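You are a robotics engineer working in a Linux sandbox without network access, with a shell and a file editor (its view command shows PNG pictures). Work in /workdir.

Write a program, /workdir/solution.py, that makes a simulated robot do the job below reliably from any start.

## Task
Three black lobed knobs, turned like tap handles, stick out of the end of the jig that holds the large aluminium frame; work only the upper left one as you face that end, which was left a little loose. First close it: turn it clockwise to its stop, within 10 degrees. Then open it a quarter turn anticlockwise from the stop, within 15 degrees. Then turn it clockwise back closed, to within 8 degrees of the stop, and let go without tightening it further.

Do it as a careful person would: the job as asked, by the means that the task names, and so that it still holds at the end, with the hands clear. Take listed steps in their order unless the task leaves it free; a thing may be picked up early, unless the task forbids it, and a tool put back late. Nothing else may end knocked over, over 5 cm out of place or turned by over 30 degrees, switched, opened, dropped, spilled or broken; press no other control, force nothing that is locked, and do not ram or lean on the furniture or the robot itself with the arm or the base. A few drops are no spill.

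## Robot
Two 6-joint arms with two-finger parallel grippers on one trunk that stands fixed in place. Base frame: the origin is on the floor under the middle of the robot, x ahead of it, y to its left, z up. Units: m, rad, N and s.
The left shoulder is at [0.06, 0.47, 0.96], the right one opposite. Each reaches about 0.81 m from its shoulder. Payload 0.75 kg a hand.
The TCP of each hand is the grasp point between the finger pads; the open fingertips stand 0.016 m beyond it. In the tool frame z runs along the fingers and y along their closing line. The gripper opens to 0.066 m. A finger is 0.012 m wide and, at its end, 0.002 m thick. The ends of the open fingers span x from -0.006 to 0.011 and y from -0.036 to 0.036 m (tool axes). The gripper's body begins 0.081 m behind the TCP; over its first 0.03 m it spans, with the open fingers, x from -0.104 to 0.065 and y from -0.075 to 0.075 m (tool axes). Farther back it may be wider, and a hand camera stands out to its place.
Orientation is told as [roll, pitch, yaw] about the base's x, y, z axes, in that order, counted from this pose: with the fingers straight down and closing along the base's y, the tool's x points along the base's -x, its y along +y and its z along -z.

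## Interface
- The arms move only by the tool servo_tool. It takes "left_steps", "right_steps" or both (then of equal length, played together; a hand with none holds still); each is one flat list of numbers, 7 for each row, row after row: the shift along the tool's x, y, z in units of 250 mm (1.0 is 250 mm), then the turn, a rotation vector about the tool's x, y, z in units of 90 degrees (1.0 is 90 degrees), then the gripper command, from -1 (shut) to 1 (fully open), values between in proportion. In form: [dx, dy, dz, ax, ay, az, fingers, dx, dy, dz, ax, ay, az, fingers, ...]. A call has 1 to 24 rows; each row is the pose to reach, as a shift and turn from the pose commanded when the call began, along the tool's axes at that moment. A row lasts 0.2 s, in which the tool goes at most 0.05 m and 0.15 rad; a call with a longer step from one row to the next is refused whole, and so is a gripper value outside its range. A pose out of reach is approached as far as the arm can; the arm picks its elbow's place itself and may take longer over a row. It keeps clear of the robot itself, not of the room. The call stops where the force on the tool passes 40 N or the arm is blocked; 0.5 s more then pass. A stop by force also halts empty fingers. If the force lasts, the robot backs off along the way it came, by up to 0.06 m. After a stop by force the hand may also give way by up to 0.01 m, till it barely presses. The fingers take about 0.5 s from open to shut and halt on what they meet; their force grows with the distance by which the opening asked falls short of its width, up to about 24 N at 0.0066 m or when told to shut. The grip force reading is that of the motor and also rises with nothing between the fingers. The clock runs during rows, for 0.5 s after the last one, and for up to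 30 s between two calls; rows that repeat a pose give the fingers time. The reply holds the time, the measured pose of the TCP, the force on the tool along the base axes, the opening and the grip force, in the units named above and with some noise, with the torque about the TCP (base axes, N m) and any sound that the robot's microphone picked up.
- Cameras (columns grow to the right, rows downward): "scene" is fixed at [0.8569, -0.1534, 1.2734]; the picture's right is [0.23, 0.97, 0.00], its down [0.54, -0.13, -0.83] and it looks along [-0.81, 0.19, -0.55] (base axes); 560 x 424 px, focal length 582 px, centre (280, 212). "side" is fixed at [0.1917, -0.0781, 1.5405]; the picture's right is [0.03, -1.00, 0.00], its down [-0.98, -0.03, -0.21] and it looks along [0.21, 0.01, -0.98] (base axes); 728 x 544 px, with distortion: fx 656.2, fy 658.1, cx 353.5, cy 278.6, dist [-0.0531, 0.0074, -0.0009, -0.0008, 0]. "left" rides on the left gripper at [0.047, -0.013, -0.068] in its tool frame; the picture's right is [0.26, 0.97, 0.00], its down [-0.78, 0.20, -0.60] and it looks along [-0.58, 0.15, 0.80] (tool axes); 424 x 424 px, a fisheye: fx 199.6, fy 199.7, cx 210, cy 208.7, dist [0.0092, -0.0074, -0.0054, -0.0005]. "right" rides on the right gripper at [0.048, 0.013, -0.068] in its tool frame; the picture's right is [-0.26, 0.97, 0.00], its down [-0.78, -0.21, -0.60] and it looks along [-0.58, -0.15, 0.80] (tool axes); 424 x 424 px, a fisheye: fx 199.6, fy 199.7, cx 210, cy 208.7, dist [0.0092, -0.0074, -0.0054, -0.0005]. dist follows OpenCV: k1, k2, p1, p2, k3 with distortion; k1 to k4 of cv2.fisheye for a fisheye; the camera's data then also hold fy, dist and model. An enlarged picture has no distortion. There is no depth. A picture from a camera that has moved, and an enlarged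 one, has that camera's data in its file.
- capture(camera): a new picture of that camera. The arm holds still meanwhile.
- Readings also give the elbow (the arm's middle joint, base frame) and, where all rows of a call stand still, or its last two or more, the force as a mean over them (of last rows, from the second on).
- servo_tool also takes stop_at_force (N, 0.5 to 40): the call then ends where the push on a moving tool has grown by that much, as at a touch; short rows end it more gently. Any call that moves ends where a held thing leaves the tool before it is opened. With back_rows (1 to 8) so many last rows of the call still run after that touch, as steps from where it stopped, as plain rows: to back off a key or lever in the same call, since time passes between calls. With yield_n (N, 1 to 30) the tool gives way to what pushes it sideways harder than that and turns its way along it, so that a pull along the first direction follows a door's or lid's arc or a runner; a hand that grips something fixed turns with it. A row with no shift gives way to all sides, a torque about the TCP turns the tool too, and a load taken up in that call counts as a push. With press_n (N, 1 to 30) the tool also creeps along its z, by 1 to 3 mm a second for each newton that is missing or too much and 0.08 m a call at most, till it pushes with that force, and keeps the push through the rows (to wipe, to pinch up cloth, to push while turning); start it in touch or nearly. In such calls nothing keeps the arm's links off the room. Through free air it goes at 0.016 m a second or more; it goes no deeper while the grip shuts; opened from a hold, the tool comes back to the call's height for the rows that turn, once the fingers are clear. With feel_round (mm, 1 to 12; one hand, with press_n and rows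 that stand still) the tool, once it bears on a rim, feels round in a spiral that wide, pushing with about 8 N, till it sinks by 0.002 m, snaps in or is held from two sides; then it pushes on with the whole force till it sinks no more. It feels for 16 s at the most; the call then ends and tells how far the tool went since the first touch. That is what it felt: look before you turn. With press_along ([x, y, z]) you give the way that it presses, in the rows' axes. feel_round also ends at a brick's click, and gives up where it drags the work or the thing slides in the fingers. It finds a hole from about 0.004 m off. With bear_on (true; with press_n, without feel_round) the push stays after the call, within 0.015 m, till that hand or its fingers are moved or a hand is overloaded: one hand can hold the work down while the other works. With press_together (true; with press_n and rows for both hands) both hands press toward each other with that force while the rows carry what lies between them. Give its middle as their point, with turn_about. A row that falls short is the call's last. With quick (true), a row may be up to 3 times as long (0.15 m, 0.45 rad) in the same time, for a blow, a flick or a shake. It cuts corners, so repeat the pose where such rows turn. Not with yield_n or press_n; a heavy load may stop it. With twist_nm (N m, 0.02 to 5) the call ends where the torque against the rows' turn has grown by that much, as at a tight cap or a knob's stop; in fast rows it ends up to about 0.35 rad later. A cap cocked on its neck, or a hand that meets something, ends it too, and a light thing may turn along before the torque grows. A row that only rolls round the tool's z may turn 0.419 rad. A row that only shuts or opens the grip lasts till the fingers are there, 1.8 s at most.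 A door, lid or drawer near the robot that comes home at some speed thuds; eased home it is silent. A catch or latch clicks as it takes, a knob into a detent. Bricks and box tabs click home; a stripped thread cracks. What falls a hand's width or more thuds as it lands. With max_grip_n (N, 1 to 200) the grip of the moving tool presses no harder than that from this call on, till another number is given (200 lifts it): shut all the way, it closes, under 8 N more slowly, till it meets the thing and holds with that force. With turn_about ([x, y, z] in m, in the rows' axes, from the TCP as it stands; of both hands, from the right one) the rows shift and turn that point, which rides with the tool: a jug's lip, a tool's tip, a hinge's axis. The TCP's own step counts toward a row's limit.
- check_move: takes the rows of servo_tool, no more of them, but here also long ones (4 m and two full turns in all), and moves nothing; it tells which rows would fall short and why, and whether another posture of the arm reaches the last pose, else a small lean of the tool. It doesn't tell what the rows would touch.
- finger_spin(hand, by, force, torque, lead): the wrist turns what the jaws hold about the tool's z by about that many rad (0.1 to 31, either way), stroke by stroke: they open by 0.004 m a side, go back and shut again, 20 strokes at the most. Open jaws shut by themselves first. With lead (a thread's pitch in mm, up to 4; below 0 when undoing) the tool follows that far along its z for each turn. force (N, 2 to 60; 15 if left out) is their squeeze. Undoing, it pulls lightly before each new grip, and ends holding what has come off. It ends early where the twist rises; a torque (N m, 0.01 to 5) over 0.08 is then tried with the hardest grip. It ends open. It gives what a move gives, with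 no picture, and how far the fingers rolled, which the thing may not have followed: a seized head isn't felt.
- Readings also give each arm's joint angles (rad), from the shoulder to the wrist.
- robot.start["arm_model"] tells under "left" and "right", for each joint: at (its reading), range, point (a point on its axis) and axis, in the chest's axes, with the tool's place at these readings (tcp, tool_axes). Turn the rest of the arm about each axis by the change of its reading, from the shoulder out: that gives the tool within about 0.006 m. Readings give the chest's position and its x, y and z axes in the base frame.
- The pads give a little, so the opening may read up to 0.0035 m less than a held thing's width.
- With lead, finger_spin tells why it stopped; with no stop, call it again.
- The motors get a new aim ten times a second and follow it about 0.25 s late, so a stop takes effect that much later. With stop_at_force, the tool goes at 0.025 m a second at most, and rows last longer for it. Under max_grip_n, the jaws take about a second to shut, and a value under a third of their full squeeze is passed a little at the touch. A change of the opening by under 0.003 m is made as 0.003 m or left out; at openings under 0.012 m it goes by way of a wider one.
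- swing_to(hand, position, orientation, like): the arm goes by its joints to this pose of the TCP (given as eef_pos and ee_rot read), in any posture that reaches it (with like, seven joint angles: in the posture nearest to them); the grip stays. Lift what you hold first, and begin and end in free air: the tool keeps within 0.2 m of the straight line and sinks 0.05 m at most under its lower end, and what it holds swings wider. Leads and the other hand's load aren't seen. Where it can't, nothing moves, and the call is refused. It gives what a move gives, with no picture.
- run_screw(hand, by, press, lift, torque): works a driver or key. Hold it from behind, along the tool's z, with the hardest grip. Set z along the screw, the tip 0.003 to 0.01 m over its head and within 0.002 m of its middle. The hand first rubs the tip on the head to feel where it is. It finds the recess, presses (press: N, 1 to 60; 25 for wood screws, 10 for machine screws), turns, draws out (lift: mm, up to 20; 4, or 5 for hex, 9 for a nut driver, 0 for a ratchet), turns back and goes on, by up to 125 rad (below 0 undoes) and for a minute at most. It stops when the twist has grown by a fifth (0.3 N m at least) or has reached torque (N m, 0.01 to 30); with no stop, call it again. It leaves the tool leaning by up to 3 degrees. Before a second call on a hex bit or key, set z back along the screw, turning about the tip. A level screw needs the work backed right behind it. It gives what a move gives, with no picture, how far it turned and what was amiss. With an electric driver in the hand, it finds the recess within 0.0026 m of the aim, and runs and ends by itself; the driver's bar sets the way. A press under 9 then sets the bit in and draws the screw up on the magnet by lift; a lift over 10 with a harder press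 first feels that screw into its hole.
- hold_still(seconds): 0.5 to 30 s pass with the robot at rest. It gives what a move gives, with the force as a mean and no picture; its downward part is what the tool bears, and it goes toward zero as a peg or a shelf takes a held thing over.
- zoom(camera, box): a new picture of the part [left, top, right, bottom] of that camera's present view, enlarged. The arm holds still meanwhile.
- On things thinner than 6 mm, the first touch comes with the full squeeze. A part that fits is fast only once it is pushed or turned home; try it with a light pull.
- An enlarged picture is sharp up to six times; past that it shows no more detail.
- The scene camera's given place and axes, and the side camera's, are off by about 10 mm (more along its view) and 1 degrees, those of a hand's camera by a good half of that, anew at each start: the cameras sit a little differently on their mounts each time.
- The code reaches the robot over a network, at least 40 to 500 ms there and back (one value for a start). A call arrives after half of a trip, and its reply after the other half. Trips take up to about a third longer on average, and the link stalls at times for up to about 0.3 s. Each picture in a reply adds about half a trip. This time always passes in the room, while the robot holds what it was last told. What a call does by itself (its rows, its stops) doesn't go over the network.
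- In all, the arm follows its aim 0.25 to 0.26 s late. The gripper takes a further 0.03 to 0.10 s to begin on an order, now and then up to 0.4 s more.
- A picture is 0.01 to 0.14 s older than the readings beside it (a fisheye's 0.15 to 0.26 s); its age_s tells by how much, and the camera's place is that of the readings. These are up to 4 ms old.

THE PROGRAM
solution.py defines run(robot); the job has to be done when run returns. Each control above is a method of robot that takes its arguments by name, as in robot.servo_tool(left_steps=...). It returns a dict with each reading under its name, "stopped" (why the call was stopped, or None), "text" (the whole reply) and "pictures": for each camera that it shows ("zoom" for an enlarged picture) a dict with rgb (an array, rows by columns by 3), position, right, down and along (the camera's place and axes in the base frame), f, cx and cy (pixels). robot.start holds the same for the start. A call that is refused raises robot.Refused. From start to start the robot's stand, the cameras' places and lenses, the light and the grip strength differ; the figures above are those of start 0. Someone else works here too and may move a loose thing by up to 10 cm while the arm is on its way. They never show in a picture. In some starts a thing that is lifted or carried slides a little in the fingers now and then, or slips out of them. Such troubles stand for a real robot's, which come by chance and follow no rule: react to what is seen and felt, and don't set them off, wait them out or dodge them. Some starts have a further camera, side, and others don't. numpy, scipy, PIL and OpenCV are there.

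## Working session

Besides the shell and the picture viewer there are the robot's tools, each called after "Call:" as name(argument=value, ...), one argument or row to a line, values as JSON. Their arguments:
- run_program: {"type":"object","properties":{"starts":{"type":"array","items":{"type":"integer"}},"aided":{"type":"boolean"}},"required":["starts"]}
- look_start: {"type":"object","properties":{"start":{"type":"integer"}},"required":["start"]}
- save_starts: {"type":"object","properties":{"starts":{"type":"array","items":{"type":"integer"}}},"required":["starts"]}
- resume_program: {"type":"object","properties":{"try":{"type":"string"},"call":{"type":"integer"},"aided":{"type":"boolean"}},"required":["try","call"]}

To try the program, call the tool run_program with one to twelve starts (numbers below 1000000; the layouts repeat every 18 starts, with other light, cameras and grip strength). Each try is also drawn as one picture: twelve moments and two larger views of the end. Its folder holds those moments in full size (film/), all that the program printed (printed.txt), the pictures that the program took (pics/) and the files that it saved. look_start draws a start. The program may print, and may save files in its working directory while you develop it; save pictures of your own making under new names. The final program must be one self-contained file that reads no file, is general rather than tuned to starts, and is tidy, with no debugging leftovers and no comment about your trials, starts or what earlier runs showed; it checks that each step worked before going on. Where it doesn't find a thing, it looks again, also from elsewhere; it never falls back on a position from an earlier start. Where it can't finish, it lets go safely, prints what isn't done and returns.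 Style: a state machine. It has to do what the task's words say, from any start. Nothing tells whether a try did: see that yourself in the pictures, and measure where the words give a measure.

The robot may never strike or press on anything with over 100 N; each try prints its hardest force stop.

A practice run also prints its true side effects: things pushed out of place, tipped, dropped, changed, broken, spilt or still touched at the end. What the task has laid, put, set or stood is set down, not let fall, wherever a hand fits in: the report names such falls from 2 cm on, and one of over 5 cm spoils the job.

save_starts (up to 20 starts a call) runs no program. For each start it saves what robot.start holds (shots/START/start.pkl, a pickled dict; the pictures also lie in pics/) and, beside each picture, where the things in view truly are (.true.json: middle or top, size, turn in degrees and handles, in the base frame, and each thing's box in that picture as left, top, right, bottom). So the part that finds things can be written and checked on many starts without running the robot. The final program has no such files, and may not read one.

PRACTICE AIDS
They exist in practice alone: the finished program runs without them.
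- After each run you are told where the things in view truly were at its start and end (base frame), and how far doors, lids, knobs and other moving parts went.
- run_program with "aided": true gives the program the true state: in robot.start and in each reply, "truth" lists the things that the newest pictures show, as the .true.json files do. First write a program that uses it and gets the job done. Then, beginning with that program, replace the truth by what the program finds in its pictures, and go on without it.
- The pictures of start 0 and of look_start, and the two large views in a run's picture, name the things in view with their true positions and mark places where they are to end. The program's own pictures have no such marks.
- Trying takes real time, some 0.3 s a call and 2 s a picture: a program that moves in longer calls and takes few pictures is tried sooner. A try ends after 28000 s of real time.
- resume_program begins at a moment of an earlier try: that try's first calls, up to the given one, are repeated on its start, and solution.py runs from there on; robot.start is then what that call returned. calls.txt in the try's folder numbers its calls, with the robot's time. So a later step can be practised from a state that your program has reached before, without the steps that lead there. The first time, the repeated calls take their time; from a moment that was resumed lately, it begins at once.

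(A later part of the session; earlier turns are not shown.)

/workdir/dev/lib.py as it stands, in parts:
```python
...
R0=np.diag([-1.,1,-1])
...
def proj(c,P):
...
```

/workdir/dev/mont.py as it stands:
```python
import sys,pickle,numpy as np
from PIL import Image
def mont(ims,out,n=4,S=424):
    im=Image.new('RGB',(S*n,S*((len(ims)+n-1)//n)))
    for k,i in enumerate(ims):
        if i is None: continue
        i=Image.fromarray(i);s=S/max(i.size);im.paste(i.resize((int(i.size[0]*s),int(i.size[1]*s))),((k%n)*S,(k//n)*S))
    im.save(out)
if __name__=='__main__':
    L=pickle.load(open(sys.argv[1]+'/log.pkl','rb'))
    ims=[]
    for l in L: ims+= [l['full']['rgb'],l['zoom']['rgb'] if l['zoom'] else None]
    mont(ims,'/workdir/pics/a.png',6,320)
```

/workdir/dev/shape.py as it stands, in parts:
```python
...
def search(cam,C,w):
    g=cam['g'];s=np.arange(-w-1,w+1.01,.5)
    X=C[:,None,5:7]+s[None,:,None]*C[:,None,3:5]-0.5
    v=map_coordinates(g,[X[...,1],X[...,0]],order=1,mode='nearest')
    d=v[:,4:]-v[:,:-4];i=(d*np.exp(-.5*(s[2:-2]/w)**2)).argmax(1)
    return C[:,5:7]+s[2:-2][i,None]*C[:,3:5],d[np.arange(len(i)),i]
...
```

View /workdir/pics/a.png

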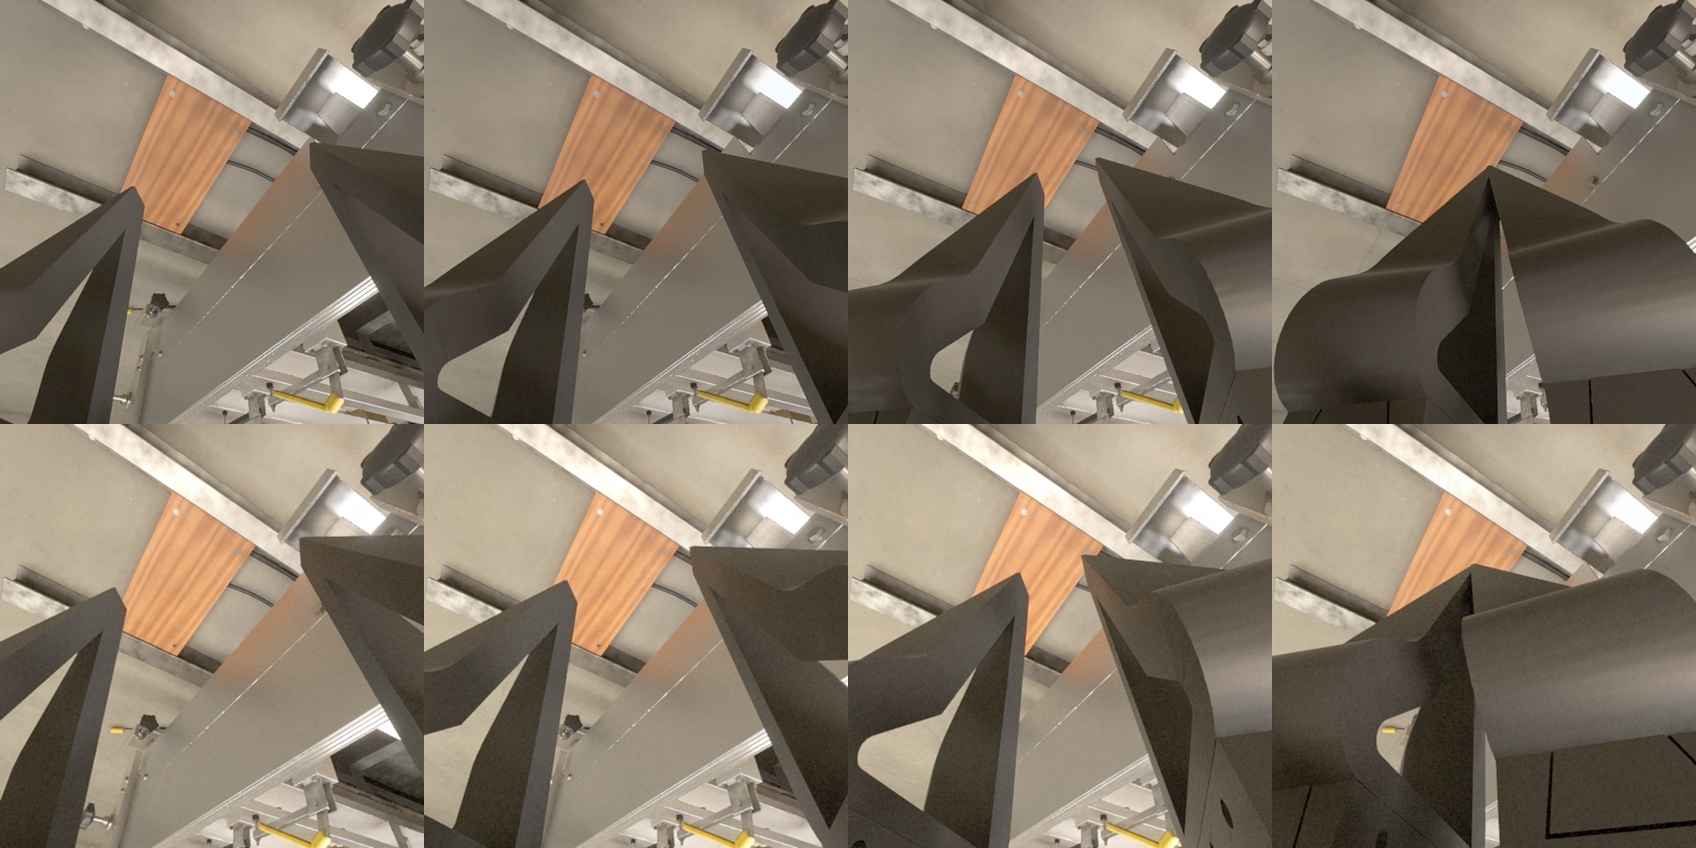

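```bash
cd /workdir/dev; cat > fing1.py <<'E'
from lib import *
import cv2
from mont import mont
from scipy.optimize import least_squares
from scipy.ndimage import map_coordinates, gaussian_filter
def toolcam(l,key='zoom'):
    c=dict(l[key]);r=l['read'];p=np.array(r['right_eef_pos']);R=Rot.from_euler('xyz',r['right_ee_rot']).as_matrix()@R0
    c['position']=np.array([.048,.013,-.068]);c['along']=np.array([-.577,-.1525,.8024]);c['along']/=np.linalg.norm(c['along'])
    rt=np.array([-.256,.9667,0]);rt-=c['along']*(rt@c['along']);c['right']=rt/np.linalg.norm(rt);c['down']=np.cross(c['along'],c['right'])
    c['g']=gaussian_filter(np.log(c['rgb'].astype(np.float32).mean(2)+8),.7);c['gap']=r['right_finger_gap']
    return c
def model(S,gap):
    xt,xa,ya,t,xo,xb,yb=S*1e-3
    seg=[((-xa,ya,-.04),(-xt,0,.016),14),((-xt,0,.016),(xt,0,.016),5),((xo,t,.016),(xb,yb,-.014),12)]
    P=[];D=[];sg=[]
    for s in(-1,1):
        for a,b,n in seg:
            a=(np.array(a)+[0,gap/2,0])*[1,s,1];b=(np.array(b)+[0,gap/2,0])*[1,s,1]
            for u in np.linspace(.12,.92,n) if n!=5 else np.linspace(.2,.8,n): P.append(a+(b-a)*u);D.append(b-a);sg.append(s)
    return np.array(P),np.array(D),np.array(sg)
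def tr(c,y,P): return (P-c['position']-y[:3]*1e-3)@Rot.from_rotvec(np.radians(y[3:])).as_matrix()+c['position']
def normals(c,y,S):
    P,D,sg=model(S,c['gap']);U=proj(c,tr(c,y,P));T=proj(c,tr(c,y,P+.01*D))-U;T/=np.linalg.norm(T,axis=1)[:,None]
    return P,U,np.c_[T[:,1],-T[:,0]]*sg[:,None]
from shape import search
S=np.array([5,14,0,1.5,5,10,11.])
data=[];Y=[]
for i in range(8):
    L=pickle.load(open(f'../runs/004_start{i}/log.pkl','rb'));data.append([toolcam(l) for l in L[:3]])
def coarse(cs,S):
    G=np.stack(np.meshgrid(*[np.arange(-15,15.1,1.)]*3),-1).reshape(-1,3);sc=np.zeros(len(G))
    for c in cs[:2]:
        P,U,N=normals(c,np.zeros(6),S);gg=gaussian_filter(c['g'],1.5)
        X=proj(c,(P[None]-G[:,None]*1e-3).reshape(-1,3)).reshape(len(G),-1,2)
        f=lambda X:gg[np.clip(X[...,1].astype(int),0,423),np.clip(X[...,0].astype(int),0,423)]
        sc+=np.clip(f(X+2.5*N)-f(X-2.5*N),-.3,.3).mean(1)
    return np.r_[G[sc.argmax()],0,0,0],sc.max()/2
for rnd in range(2):
  Y=[]
  for cs in data:
    y,s=coarse(cs,S);Y.append(y);print(y[:3],round(s,3),end='; ')
  Y=np.array(Y);print()
  for it in range(10):
    obs=[]
    for y,cs in zip(Y,data):
        for c in cs:
            P,U,N=normals(c,y,S);C=np.c_[np.zeros((len(U),3)),N,U];T,w=search(c,C,max(2,10-it));obs.append((N,T,np.clip(w/.25,0,1)*((U>3)&(U<420)).all(1)))
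    def res(x):
        r=[];k=0
        for y,cs in zip(x[7:].reshape(-1,6),data):
            for c in cs:
                N,T,w=obs[k];k+=1;r.append(((proj(c,tr(c,y,model(x[:7],c['gap'])[0]))-T)*N).sum(1)*w)
            r.append(y/[6,6,6,.5,.5,.5])
        return np.concatenate(r)
    r=least_squares(res,np.r_[S,Y.ravel()],loss='cauchy',max_nfev=6);S=r.x[:7];Y=r.x[7:].reshape(-1,6)
  print(S,np.median(abs(r.fun)),r.cost)
print(Y,Y.mean(0))
pickle.dump((S,Y),open('fing.pkl','wb'))
ims=[]
for y,cs in list(zip(Y,data))[:6]:
    c=cs[0];im=cv2.resize((255*(c['rgb']/255.)**.55).astype('uint8'),None,fx=3,fy=3)
    for x in normals(c,y,S)[1]: cv2.circle(im,(int(x[0]*3),int(x[1]*3)),3,(0,255,0),-1)
    ims.append(im[250:1150])
mont(ims,'../pics/a.png',3,560)
E
time python3 fing1.py
```

```text
[ 0. -4. -4.] 0.258; [-1. -6. -2.] 0.272; [-10.  -3.   5.] 0.246; [-1.  0. -3.] 0.249; [-10.  -2.  -5.] 0.252; [-8. -6.  7.] 0.256; [-1.  1.  4.] 0.237; [-10.  -5.   9.] 0.235; 
[ 0.7375 20.5583  5.5224  2.0857  9.0837 15.3255 14.9438] 0.014855074175976132 52.66303367774617
[ 5. -4. -1.] 0.276; [ 4. -5. -2.] 0.277; [-5. -3.  7.] 0.259; [ 5.  0. -3.] 0.296; [-6. -1. -1.] 0.287; [-3. -6.  8.] 0.284; [4. 2. 6.] 0.286; [-5. -5. 10.] 0.258; 
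[ 0.6447 20.4337  5.5153  2.083   9.1848 15.4256 14.9494] 0.011637281234817845 53.3979050679565
[[ 5.4092 -3.6831 -2.5703 -0.2328 -0.1073  0.2224]
 [ 4.8797 -5.7608 -1.3297 -0.0749 -0.2943 -0.2447]
 [-5.7683 -1.9356  5.6735 -0.0326  0.4004  0.5279]
 [ 4.2301 -0.3892 -3.2543 -0.7052  0.1367  0.1066]
 [-5.6208 -1.0463 -2.6651 -0.3398 -0.1104  0.3517]
 [-3.6392 -5.5603  8.9281  0.2336  0.1396  0.0265]
 [ 4.2011  1.8616  4.4558 -0.1709  0.091  -0.162 ]
 [-4.7586 -4.3799  9.5237 -0.1303 -0.1505  0.3318]] [-0.1333 -2.6117  2.3452 -0.1816  0.0131  0.145 ]
real	0m36.142s
user	0m46.080s
sys	0m0.901s
```

View /workdir/pics/a.png

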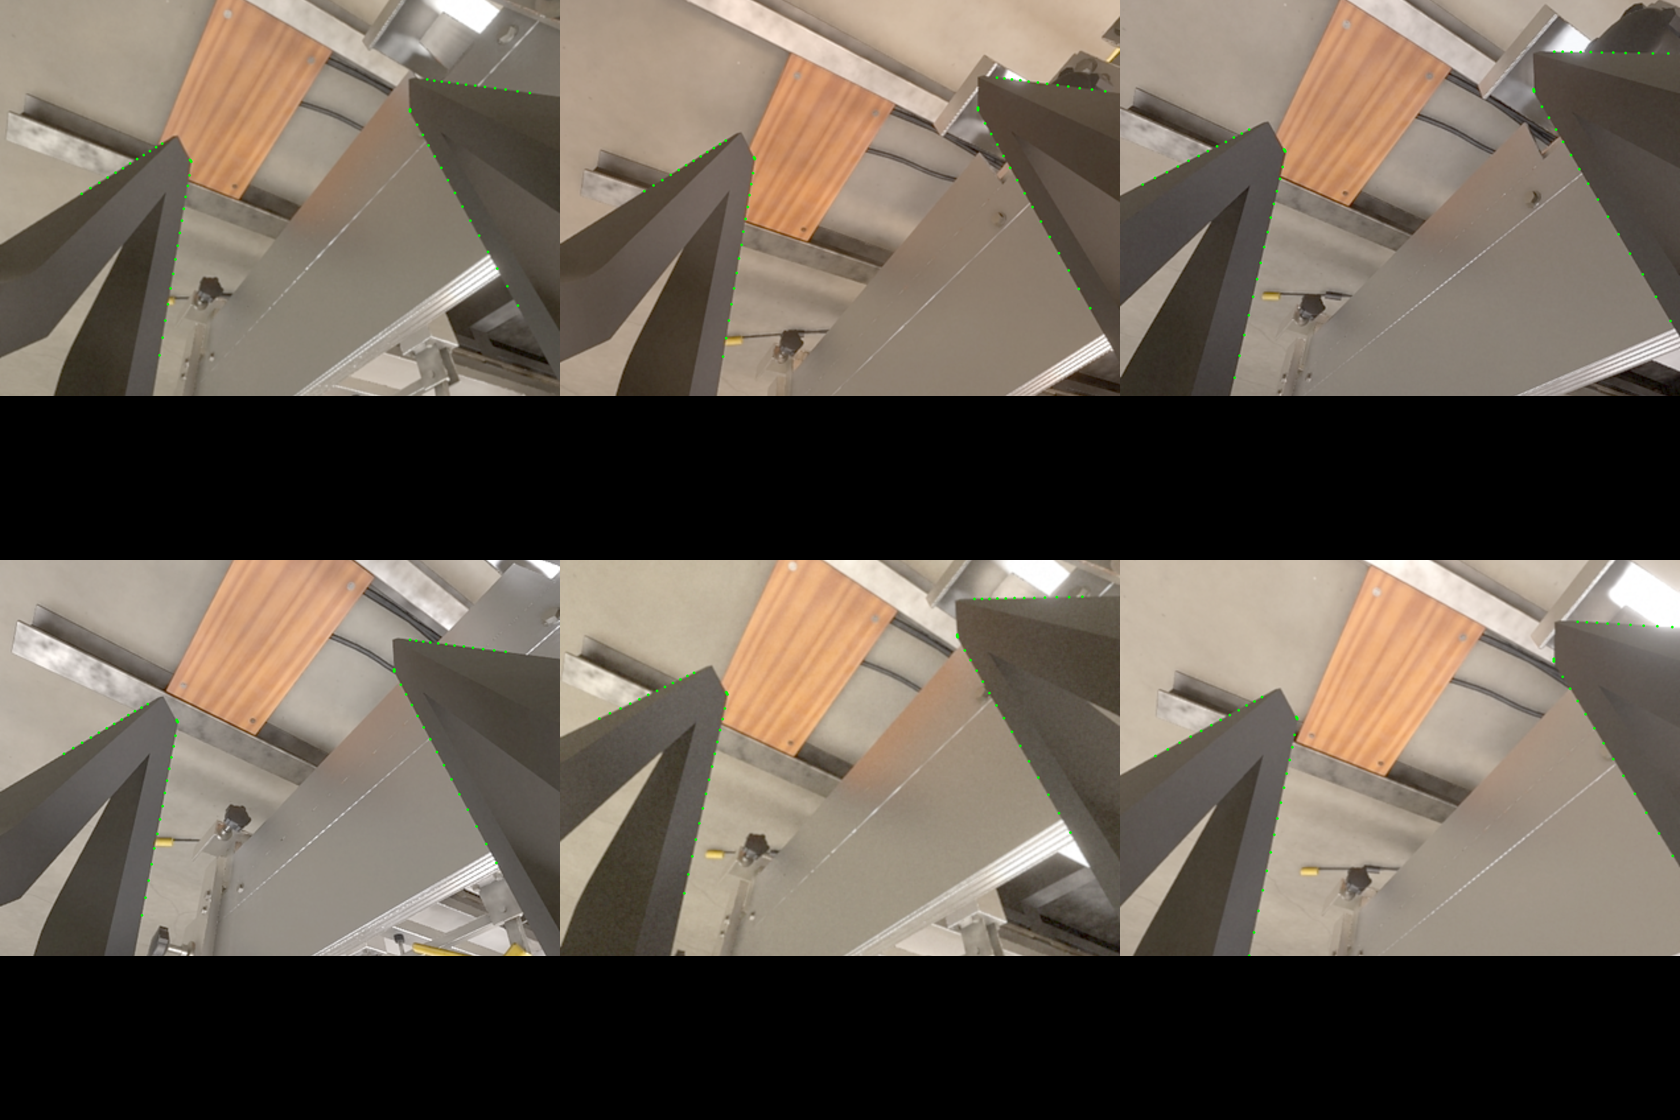

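```bash
cd /workdir/dev; sed -i 's/((xo,t,.016),(xb,yb,-.014),12)/((xt,t,.016),(xb,yb,-.014),12)/; s/^S=np.array(.*/S=np.array([4.9,24.6,5.5,2.08,5,11.2,14.95])/; s/for rnd in range(2)/for rnd in range(1)/; s/max(2,10-it)/max(2,5-it)/' fing1.py; python3 fing1.py
cat > vis.py <<'E'
import cv2
import numpy as np
from scipy.ndimage import gaussian_filter, map_coordinates
from scipy.spatial.transform import Rotation

BODY_RINGS = ((0.0230, 0.0), (0.0263, 0.0031), (0.0263, 0.0186), (0.0122, 0.0284))
LOBES = 5
LOBE_CIRCLE, LOBE_RADIUS, LOBE_FRONT, LOBE_BACK = 0.0239, 0.0078, 0.0010, 0.0175


def turned(vector):
    return Rotation.from_rotvec(vector).as_matrix()


def unit(v):
    return v / np.linalg.norm(v, axis=-1, keepdims=True)


def facing(azimuth, pitch=0.0, roll=0.0):
    z = np.array([np.cos(azimuth) * np.cos(pitch), np.sin(azimuth) * np.cos(pitch), -np.sin(pitch)])
    y = np.array([-np.sin(azimuth), np.cos(azimuth), 0.0])
    return np.c_[np.cross(y, z), y, z] @ turned([0, 0, roll])


class View:
    def __init__(self, picture, place=None):
        self.position, self.axes = place or (np.array(picture["position"]),
                                             np.array([picture[k] for k in ("right", "down", "along")]))
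        self.focal = np.array([picture["f"], picture.get("fy", picture["f"])])
        self.centre = np.array([picture["cx"], picture["cy"]])
        self.fisheye = picture.get("model") == "fisheye"
        self.dist = np.array(picture.get("dist", np.zeros(5)), float)
        self.rgb = picture["rgb"]
        self.size = np.array(self.rgb.shape[1::-1])
        self.tone = gaussian_filter(np.log(self.rgb.mean(2, dtype=np.float32) + 8), 0.8)

    def project(self, points):
        x, y, z = np.moveaxis((points - self.position) @ self.axes.T, -1, 0)
        k = self.dist
        if self.fisheye:
            r = np.hypot(x, y) + 1e-12
            t = np.arctan2(r, z)
            gain = t * np.polyval([*k[3::-1], 1], t * t) / r
        else:
            z = np.maximum(z, 1e-3)
            r2 = np.minimum((x * x + y * y) / (z * z), 2)
            gain = (1 + k[0] * r2 + k[1] * r2 * r2) / z
        return np.stack([x * gain, y * gain], -1) * self.focal + self.centre

    def scale(self, point):
        step = 1e-3 * unit(np.cross(point - self.position, self.axes[:2]))
        return np.linalg.norm(self.project(point + step) - self.project(point), axis=1).mean() * 1e3

    def sample(self, pixels):
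        return map_coordinates(self.tone, [pixels[..., 1] - .5, pixels[..., 0] - .5], order=1, mode="nearest")

    def inside(self, pixels):
        return ((pixels > 2) & (pixels < self.size - 2)).all(-1)


def ring(radius, z, count, centre=(0, 0)):
    a = np.arange(count) * 2 * np.pi / count
    return np.c_[centre[0] + radius * np.cos(a), centre[1] + radius * np.sin(a), np.full(count, z)]

def build(BODY_RINGS,LOBE_CIRCLE, LOBE_RADIUS, LOBE_FRONT, LOBE_BACK):
    return [np.vstack([ring(r, z, 48) for r, z in BODY_RINGS])] + [
    np.vstack([ring(LOBE_RADIUS, z, 20, c[:2]) for z in (LOBE_FRONT, LOBE_BACK)]) for c in ring(LOBE_CIRCLE, 0, LOBES)]
KNOB_PARTS=build(BODY_RINGS,LOBE_CIRCLE, LOBE_RADIUS, LOBE_FRONT, LOBE_BACK)


def knob_outline(view, centre, axes, spacing=0.0015):
    scale = view.scale(centre)
    parts = list(KNOB_PARTS)
    front = unit(centre - view.position) @ axes[:, 2] > 0.35
    if front:
        parts += [lobe[:len(lobe) // 2] for lobe in KNOB_PARTS[1:]]
    hulls = []
    for part in parts:
        pixels = view.project(part @ axes.T + centre)
        order = cv2.convexHull(pixels.astype(np.float32), returnPoints=False)[:, 0]
        a, b = order, np.roll(order, -1)
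        along = pixels[b] - pixels[a]
        normal = unit(np.c_[along[:, 1], -along[:, 0]])
        ends = np.cumsum(np.linalg.norm(along, axis=1))
        t = np.interp(np.arange(0, ends[-1], spacing * scale), np.r_[0, ends], np.arange(len(a) + 1))
        i, t = t.astype(int), (t % 1)[:, None]
        hulls.append((part[a[i]] * (1 - t) + part[b[i]] * t, pixels[a[i]] + along[i] * t, normal[i],
                      normal, (normal * pixels[a]).sum(1)))
    solids = len(KNOB_PARTS)
    out = []
    for n, (points, pixels, normals, _, _) in enumerate(hulls):
        gaps = np.array([(pixels @ h[3].T - h[4]).max(1) for h in hulls[:solids]]) / scale
        if n < solids:
            keep = np.delete(gaps, n, 0).min(0) > 0.0005
        else:
            keep = (np.hypot(points[:, 0], points[:, 1]) > BODY_RINGS[1][0] + 0.0005) & (gaps.min(0) < -0.0007)
        out.append((points[keep], pixels[keep], normals[keep]))
    return [np.concatenate(column) for column in zip(*out)]


def contrast(step):
    return np.tanh(np.maximum(step, -0.4 * step) / 0.15)


def nearest_edges(view, pixels, normals, reach):
    s = np.arange(-np.ceil(2 * reach) - 1.5, np.ceil(2 * reach) + 1.6, 0.5)
    profile = view.sample(pixels[:, None] + s[None, :, None] * normals[:, None])
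    step = profile[:, 4:] - profile[:, :-4]
    size = np.abs(step)
    left, mid, right = size[:, :-2], size[:, 1:-1], size[:, 2:]
    offsets = s[3:-3] + 0.25 * (right - left) / np.maximum(2 * mid - left - right, 1e-6)
    worth = contrast(step[:, 1:-1]) * ((mid >= left) & (mid > right)) * np.exp(-0.5 * (s[3:-3] / reach) ** 2)
    best = np.arange(len(pixels)), worth.argmax(1)
    weight = contrast(step[:, 1:-1])[best] * (worth[best] > 0) * view.inside(pixels)
    return np.where(weight > 0, offsets[best], 0), weight


def pose_step(view, points, pivot, normals, offsets, weights, noise, stiffness, pull):
    pixels = view.project(points)
    moves = [np.tile(e, (len(points), 1)) for e in np.eye(3)] + [np.cross(e, points - pivot) for e in np.eye(3)]
    jacobian = np.stack([((view.project(points + 1e-4 * m) - pixels) * normals).sum(1) / 1e-4 for m in moves], 1)
    x = np.zeros(6)
    for _ in range(4):
        w = weights / (noise ** 2 + (offsets - jacobian @ x) ** 2)
        x = np.linalg.solve(jacobian.T @ (jacobian * w[:, None]) + stiffness,
                            jacobian.T @ (w * offsets) + stiffness @ pull)
    return x


def refine_knob(view, centre, axes, axis, slack, reaches=(0.002,0.002, 0.0015, 0.001, 0.001, 0.0007,0.0005, 0.0005)):
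    scale = view.scale(centre)
    for reach in reaches:
        points, pixels, normals = knob_outline(view, centre, axes)
        offsets, weights = nearest_edges(view, pixels, normals, max(reach * scale, 1))
        stiffness = np.eye(6) * 1e-2
        stiffness[3:, 3:] += (np.eye(3) - np.outer(axis, axis)) / slack ** 2
        x = pose_step(view, points @ axes.T + centre, centre, normals, offsets, weights * 0.3,
                      max(0.5 * reach * scale, 0.5), stiffness, np.r_[0, 0, 0, np.cross(axes[:, 2], axis)])
        centre, axes = centre + x[:3], turned(x[3:]) @ axes
    points, pixels, normals = knob_outline(view, centre, axes)
    tolerance = max(0.0005 * scale, 0.7)
    offsets, weights = nearest_edges(view, pixels, normals, max(tolerance, 1))
    return float(np.mean(weights * np.exp(-0.5 * (offsets / tolerance) ** 2))), centre, axes


def match_knob(view, guess, orientations, shift, ranges, keep):
    scale = view.scale(guess)
    sight = guess - view.position
    across = unit(np.cross(sight, view.axes[1])); across = np.array([across, unit(np.cross(sight, across))])
    to_pixels = (view.project(guess + 1e-3 * across) - view.project(guess)) * 1e3
    grid = np.arange(-shift, shift + 1e-6, 0.0015)
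    shifts = np.stack(np.meshgrid(grid, grid), -1).reshape(-1, 2)
    tone = gaussian_filter(view.tone, 0.0007 * scale)
    gy, gx = [g * max(0.0025 * scale,2) for g in np.gradient(tone)]
    found = []
    middle = view.project(guess)
    for axes in orientations:
        _, pixels, normals = knob_outline(view, guess, axes, 0.003)
        for k in ranges:
            at = ((pixels - middle) / k + middle + (shifts @ to_pixels)[:, None]).astype(int)
            u, v = np.clip(at[..., 0], 0, view.size[0] - 1), np.clip(at[..., 1], 0, view.size[1] - 1)
            dx, dy = gx[v, u], gy[v, u]
            step = dx * normals[:, 0] + dy * normals[:, 1]
            score = (contrast(step) * step ** 2 / (dx * dx + dy * dy + 1e-9)).mean(1)
            i = score.argmax()
            found.append((score[i], view.position + (sight + shifts[i] @ across) * k, axes))
    return sorted(found, key=lambda f: -f[0])[:keep]
E
cat > t1.py <<'E'
from vis import *
import pickle,sys,time
from mont import mont
np.set_printoptions(precision=1,suppress=True,linewidth=200)
R0=np.diag([-1.,1,-1]);S,Y=pickle.load(open('fing.pkl','rb'))
H=[[.385,-.025],[.455,.045],[.455,-.025],[.42,-.061]]*2
al=unit(np.array([-.577,-.1525,.8024]));rt=np.array([-.256,.9667,0]);rt=unit(rt-al*(rt@al));AX=np.array([rt,np.cross(al,rt),al])
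F=facing(np.pi/4);ims=[];out=[]
def draw(v,c,A):
    im=cv2.resize((255*(v.rgb/255.)**.55).astype('uint8'),None,fx=2,fy=2);U=knob_outline(v,c,A)[1]
    for x in U: cv2.circle(im,(int(x[0]*2),int(x[1]*2)),2,(0,255,0),-1)
    lo=np.maximum((U.min(0)*2-30).astype(int),0);hi=(U.max(0)*2+30).astype(int)
    return im[lo[1]:hi[1],lo[0]:hi[0]]
if __name__=='__main__':
 for i in map(int,sys.argv[1:]):
    L=pickle.load(open(f'../runs/004_start{i}/log.pkl','rb'));face=np.r_[H[i],.785]-.009*F[:,2]
    for l in L[4:]:
        r=l['read'];now=r['truth'][0]['now'] if r['truth'] else np.nan
        if isinstance(l['tag'],str): v=View(l['zoom'])
        else:
            p=np.array(r['right_eef_pos']);R=Rotation.from_euler('xyz',r['right_ee_rot']).as_matrix()@R0
            v=View(l['zoom'],(p+R@(np.array([.048,.013,-.068])+Y[i,:3]*1e-3),AX@turned(np.radians(Y[i,3:])).T@R.T))
        t=time.time()
        m=match_knob(v,face,[facing(np.pi/4,0,np.radians(a)) for a in range(0,72,6)],0.027,(.92,.96,1,1.04,1.08),5)
        s,c,A=max((refine_knob(v,c,A,F[:,2],.1) for _,c,A in m),key=lambda f:f[0])
        ph=(np.degrees(np.arctan2(A[:,0]@F[:,1],A[:,0]@F[:,0]))-now+315)%72
        print(i,str(l['tag']).ljust(22),'%.2f %.2f'%(m[0][0],s),'pos',F.T@(c-face)*1e3,'tilt',np.degrees(F.T@A[:,2])[:2],'ph %.1f'%ph,'%.1fs'%(time.time()-t))
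        ims.append(draw(v,c,A));out.append((i,l['tag'],v,s,c,A))
 mont(ims[:20],'../pics/a.png',5,330);pickle.dump(out,open('t1.pkl','wb'))
E
python3 t1.py 1 2
```

```text
[ 0. -4. -1.] 0.274; [ 0. -5. -2.] 0.279; [-9. -3.  7.] 0.256; [ 0.  0. -2.] 0.294; [-9. -1. -4.] 0.281; [-7. -6.  8.] 0.281; [0. 2. 5.] 0.286; [-9. -5. 10.] 0.263; 
[      4.92        24.7227       5.5271       2.0672 7395850.3411      11.1498      14.9497] 0.010379602996196948 51.48927205564691
[[  1.1113  -3.6299  -2.5854  -0.2093  -0.0858   0.2396]
 [  0.7051  -5.7599  -1.1796  -0.0479  -0.4037  -0.2524]
 [-10.0252  -1.8236   5.9324   0.0968   0.3285   0.5482]
 [ -0.0344  -0.1217  -2.8976  -0.5767   0.0334   0.2211]
 [ -9.9045  -1.0546  -2.706   -0.3544  -0.0936   0.3552]
 [ -7.9033  -5.5913   8.8564   0.226    0.1585   0.0093]
 [ -0.0312   1.9222   4.5044  -0.0584   0.0676  -0.1842]
 [ -9.0558  -4.3773   9.3942  -0.163   -0.1009   0.3432]] [-4.3923 -2.5545  2.4148 -0.1359 -0.012   0.16  ]
1 scene                  0.74 0.74 pos [ 3.2 11.9  2.1] tilt [-0.8 -0.8] ph 45.5 0.3s
1 side                   0.93 0.95 pos [ -7.  -17.9  -4.5] tilt [ 0.  -1.2] ph 44.3 0.3s
1 (0, 75, 0.12, 0)       0.80 0.85 pos [ 0.  -9.3  4.7] tilt [0.1 2.5] ph 40.4 0.4s
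1 (10, 20, 0.085, 0)     0.71 0.77 pos [ 4.2 25.7 -1.4] tilt [2.6 4.6] ph 41.3 0.4s
1 (5, 10, 0.065, 0)      0.65 0.71 pos [ 1.9 28.1  0.1] tilt [0.9 3.3] ph 42.2 0.3s
1 (0, 0, 0.047, 0)       0.59 0.58 pos [ 1.4 28.8  0.5] tilt [1.4 3.9] ph 42.5 0.4s
1 (0, 0, 0.047, 60)      0.53 0.75 pos [ 2.6 25.8  1.3] tilt [0.2 4.4] ph 42.1 0.4s
1 (0, 0, 0.047, 120)     0.65 0.79 pos [ 6.5 26.6  0.6] tilt [0.6 5.1] ph 42.3 0.4s
1 (0, 0, 0.047, -60)     0.56 0.74 pos [ 3.1 31.8  0.7] tilt [1.3 4.8] ph 42.1 0.4s
1 (0, 0, 0.047, -120)    0.49 0.39 pos [ 1.3 25.8 -4.4] tilt [5.4 7.6] ph 46.6 0.4s
2 scene                  0.86 0.86 pos [ -8.  -22.7  -8.7] tilt [0.2 0.7] ph 44.9 0.3s
2 side                   0.98 0.86 pos [-1.5 -5.5  4.1] tilt [ 1.9 -0.7] ph 44.2 0.2s
2 (0, 75, 0.12, 0)       0.83 0.86 pos [-3.8  1.7  0.2] tilt [ 0.1 -2.3] ph 47.9 0.3s
2 (10, 20, 0.085, 0)     0.92 0.90 pos [ -2.9 -18.9   2.8] tilt [ 0.7 -3.2] ph 46.9 0.3s
2 (5, 10, 0.065, 0)      0.88 0.87 pos [ -2.2 -19.5   1.2] tilt [ 0.2 -3.7] ph 46.8 0.3s
2 (0, 0, 0.047, 0)       0.71 0.75 pos [ -2.  -19.2   0.4] tilt [ 1.1 -3.1] ph 47.0 0.4s
2 (0, 0, 0.047, 60)      0.56 0.85 pos [ -0.2 -22.1   0.3] tilt [ 0. -3.] ph 46.8 0.4s
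2 (0, 0, 0.047, 120)     0.72 0.83 pos [  3.4 -22.3   0.3] tilt [ 0.  -2.9] ph 46.8 0.4s
2 (0, 0, 0.047, -60)     0.73 0.86 pos [ -0.4 -16.1   1.1] tilt [ 0.6 -3.3] ph 46.8 0.4s
2 (0, 0, 0.047, -120)    0.67 0.81 pos [  3.3 -16.3   0.8] tilt [ 0.4 -2.2] ph 47.3 0.4s
```

View /workdir/pics/a.png

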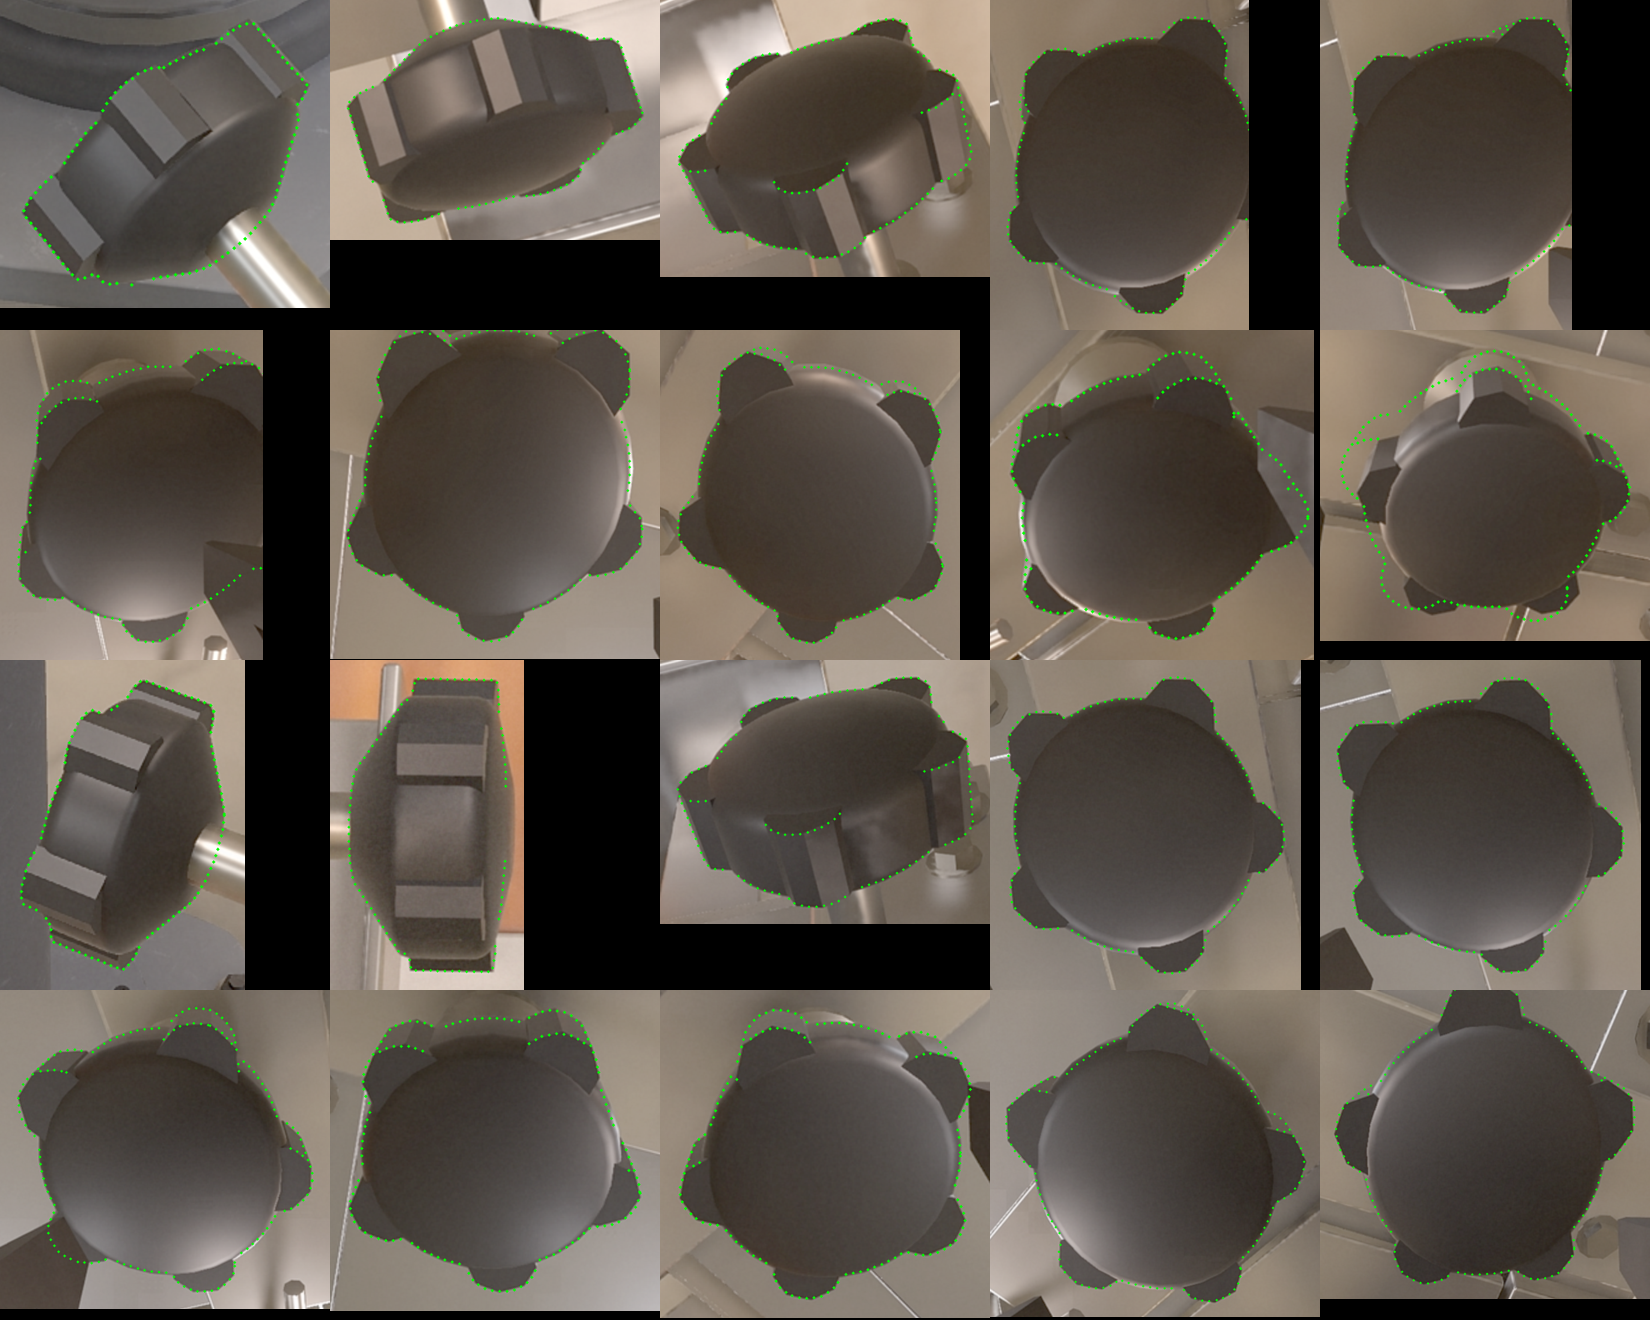

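```bash
cd /workdir/dev; sed -i 's/^BODY_RINGS.*/BODY_RINGS = ((0.0120, -0.0010), (0.0230, 0.0005), (0.0263, 0.0031), (0.0263, 0.0186), (0.0122, 0.0284))/; s/BODY_RINGS\[1\]\[0\]/BODY_RINGS[2][0]/' vis.py; sed -i 's/np.array(\[.048,.013,-.068\])+Y/np.array([.048+.0034,.013,-.068])+Y/' t1.py; python3 t1.py 0 1 2 3 4 5 6 7 > t1.txt; cat > t2.py <<'E'
import vis
from vis import *
import pickle
from scipy.optimize import least_squares
from scipy.sparse import lil_matrix
np.set_printoptions(precision=2,suppress=True,linewidth=200)
D=[list(x) for x in pickle.load(open('t1.pkl','rb')) if x[3]>.68];print(len(D))
def mk(S):
    S=S*1e-3;return ((S[0],S[1]),(S[2],S[3]),(.0263,S[4]),(.0263,S[5]),(S[6],S[7])),S[8],S[9],0.001,S[10]
S=np.array([12,-1,23,.5,3.1,18.6,12.2,28.4,23.9,7.8,17.5])
for it in range(6):
    vis.KNOB_PARTS=build(*mk(S));A=np.eye(11)*.3;b=np.zeros(11)
    for d in D:
        v=d[2];d[3:]=refine_knob(v,d[4],d[5],d[5][:,2],.1,(.0005,.0005));c,R=d[4:]
        pts,pix,N=knob_outline(v,c,R);sc=v.scale(c);off,w=nearest_edges(v,pix,N,max(.0006*sc,1))
        V=np.vstack(vis.KNOB_PARTS);dist=np.linalg.norm(pts[:,None]-V[None],axis=2);near=dist.argmin(1)
        P=pts@R.T+c;J=[]
        for k in range(11):
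            e=np.zeros(11);e[k]=.1;dV=(np.vstack(build(*mk(S+e)))-V)[near];J.append(((v.project(P+dV@R.T)-pix)*N).sum(1)/.1)
        for e in np.eye(3): J.append(((v.project(P+e*1e-4)-pix)*N).sum(1))
        for e in np.eye(3): J.append(((v.project(P+np.cross(e,P-c)*1e-3)-pix)*N).sum(1))
        J=np.array(J).T/sc*1e3;r=off/sc*1e3;w=w/(.25**2+r**2)*.1;Hh=J.T@(J*w[:,None]);g=J.T@(w*r)
        K=Hh[:11,11:]@np.linalg.inv(Hh[11:,11:]+1e-6*np.eye(6));A+=Hh[:11,:11]-K@Hh[11:,:11];b+=g[:11]-K@g[11:]
    S=S+np.linalg.solve(A,b);print(S,np.mean([d[3] for d in D]))
F=facing(np.pi/4);H=[[.385,-.025],[.455,.045],[.455,-.025],[.42,-.061]]*2
rat=[]
for i,tag,v,s,c,R in D:
    if isinstance(tag,str):
        face=np.r_[H[i],.785]-.009*F[:,2];rat.append(np.linalg.norm(face-v.position)/np.linalg.norm(c-v.position))
print(np.array(rat)*100,np.mean(rat))
for i,tag,v,s,c,R in D:
    if i in (3,5,6,7) and not isinstance(tag,str): print(i,tag,'%.2f'%s,F.T@(c-np.r_[H[i],.785])*1e3,np.degrees(F.T@R[:,2])[:2])
E
python3 t2.py; awk '{print $(NF-14)}' t1.txt >/dev/null; grep -c . t1.txt
```

```text
78
[11.98 -0.9  23.59  0.44  3.18 18.7  12.14 28.41 23.83  7.68 17.6 ] 0.8227688970237766
[11.97 -0.81 23.72  0.42  3.28 18.66 12.04 28.37 23.78  7.62 17.6 ] 0.8455237068326878
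[11.97 -0.9  23.76  0.42  3.37 18.6  11.98 28.34 23.74  7.59 17.58] 0.8516314899794395
[11.98 -0.99 23.75  0.42  3.43 18.54 11.95 28.3  23.72  7.57 17.57] 0.8529524374904393
[11.96 -0.93 23.76  0.42  3.48 18.5  11.95 28.26 23.7   7.56 17.56] 0.8536566356928414
[11.94 -0.86 23.82  0.45  3.52 18.47 11.94 28.24 23.68  7.55 17.56] 0.8541662947385823
[101.27 102.39 100.47 101.82 104.19 101.16 101.66 101.4  103.68 101.07 104.02 103.4  100.8  101.07 102.14] 1.020364893708055
3 (0, 75, 0.12, 0) 0.89 [ -2.68   0.79 -12.29] [ 0.02 -2.98]
3 (10, 20, 0.085, 0) 0.91 [ 2.65 -9.06 -9.44] [ 0.56 -2.3 ]
3 (5, 10, 0.065, 0) 0.91 [ 3.1  -9.42 -9.46] [-0.94 -1.63]
3 (0, 0, 0.047, 0) 0.84 [  3.51  -8.68 -10.11] [ 0.44 -2.11]
3 (0, 0, 0.047, 60) 0.86 [ 3.09 -8.36 -9.62] [ 0.02 -1.73]
3 (0, 0, 0.047, 120) 0.87 [ 2.55 -8.81 -9.61] [ 0.59 -1.7 ]
3 (0, 0, 0.047, -60) 0.82 [ 2.98 -8.71 -9.43] [ 0.73 -1.5 ]
3 (0, 0, 0.047, -120) 0.85 [  2.32 -10.13  -9.77] [-0.01 -1.24]
5 (0, 75, 0.12, 0) 0.89 [-3.93  4.27 -5.66] [-1.7   3.54]
5 (10, 20, 0.085, 0) 0.93 [ -8.48  -7.84 -12.95] [-3.2  -0.97]
5 (5, 10, 0.065, 0) 0.91 [ -8.91 -10.53 -14.33] [-1.37 -2.01]
5 (0, 0, 0.047, 0) 0.83 [ -7.76 -10.95 -16.03] [-2.07 -2.36]
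5 (0, 0, 0.047, 60) 0.81 [ -8.4  -10.5  -15.71] [-2.22 -2.33]
5 (0, 0, 0.047, 120) 0.75 [ -8.97 -10.17 -15.79] [-1.68 -2.31]
5 (0, 0, 0.047, -60) 0.80 [ -8.05 -11.69 -16.  ] [-1.42 -2.09]
5 (0, 0, 0.047, -120) 0.86 [ -8.82 -11.64 -15.65] [-2.07 -0.67]
6 (0, 75, 0.12, 0) 0.88 [-6.34  7.77 -6.2 ] [-1.92 -2.3 ]
6 (10, 20, 0.085, 0) 0.94 [ -8.23  -7.57 -10.42] [-0.92 -2.3 ]
6 (5, 10, 0.065, 0) 0.91 [ -7.01  -8.32 -12.73] [-2.63 -2.4 ]
6 (0, 0, 0.047, 0) 0.81 [ -5.93  -9.44 -14.4 ] [-1.53 -2.52]
6 (0, 0, 0.047, 60) 0.84 [ -6.83  -7.89 -14.35] [-1.76 -2.55]
6 (0, 0, 0.047, 120) 0.79 [ -7.95  -8.94 -14.12] [-1.91 -2.85]
6 (0, 0, 0.047, -60) 0.84 [ -6.69  -9.95 -14.27] [-1.62 -2.7 ]
6 (0, 0, 0.047, -120) 0.88 [ -7.67 -10.22 -14.01] [-1.38 -2.51]
7 (0, 75, 0.12, 0) 0.84 [ -0.61  -2.9  -10.94] [0.17 0.62]
7 (10, 20, 0.085, 0) 0.90 [  2.75   8.12 -10.75] [-0.23  1.15]
7 (5, 10, 0.065, 0) 0.92 [ 2.99  8.83 -9.48] [-0.2   2.36]
7 (0, 0, 0.047, 0) 0.81 [ 2.2   8.65 -8.61] [0.31 1.48]
7 (0, 0, 0.047, 60) 0.80 [ 2.2   9.25 -8.16] [0.08 1.17]
7 (0, 0, 0.047, 120) 0.84 [ 1.75  9.26 -8.62] [0.03 1.91]
7 (0, 0, 0.047, -60) 0.84 [ 2.42  8.31 -8.44] [1.12 1.55]
7 (0, 0, 0.047, -120) 0.81 [ 1.86  8.35 -8.83] [0.06 1.73]
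80
```

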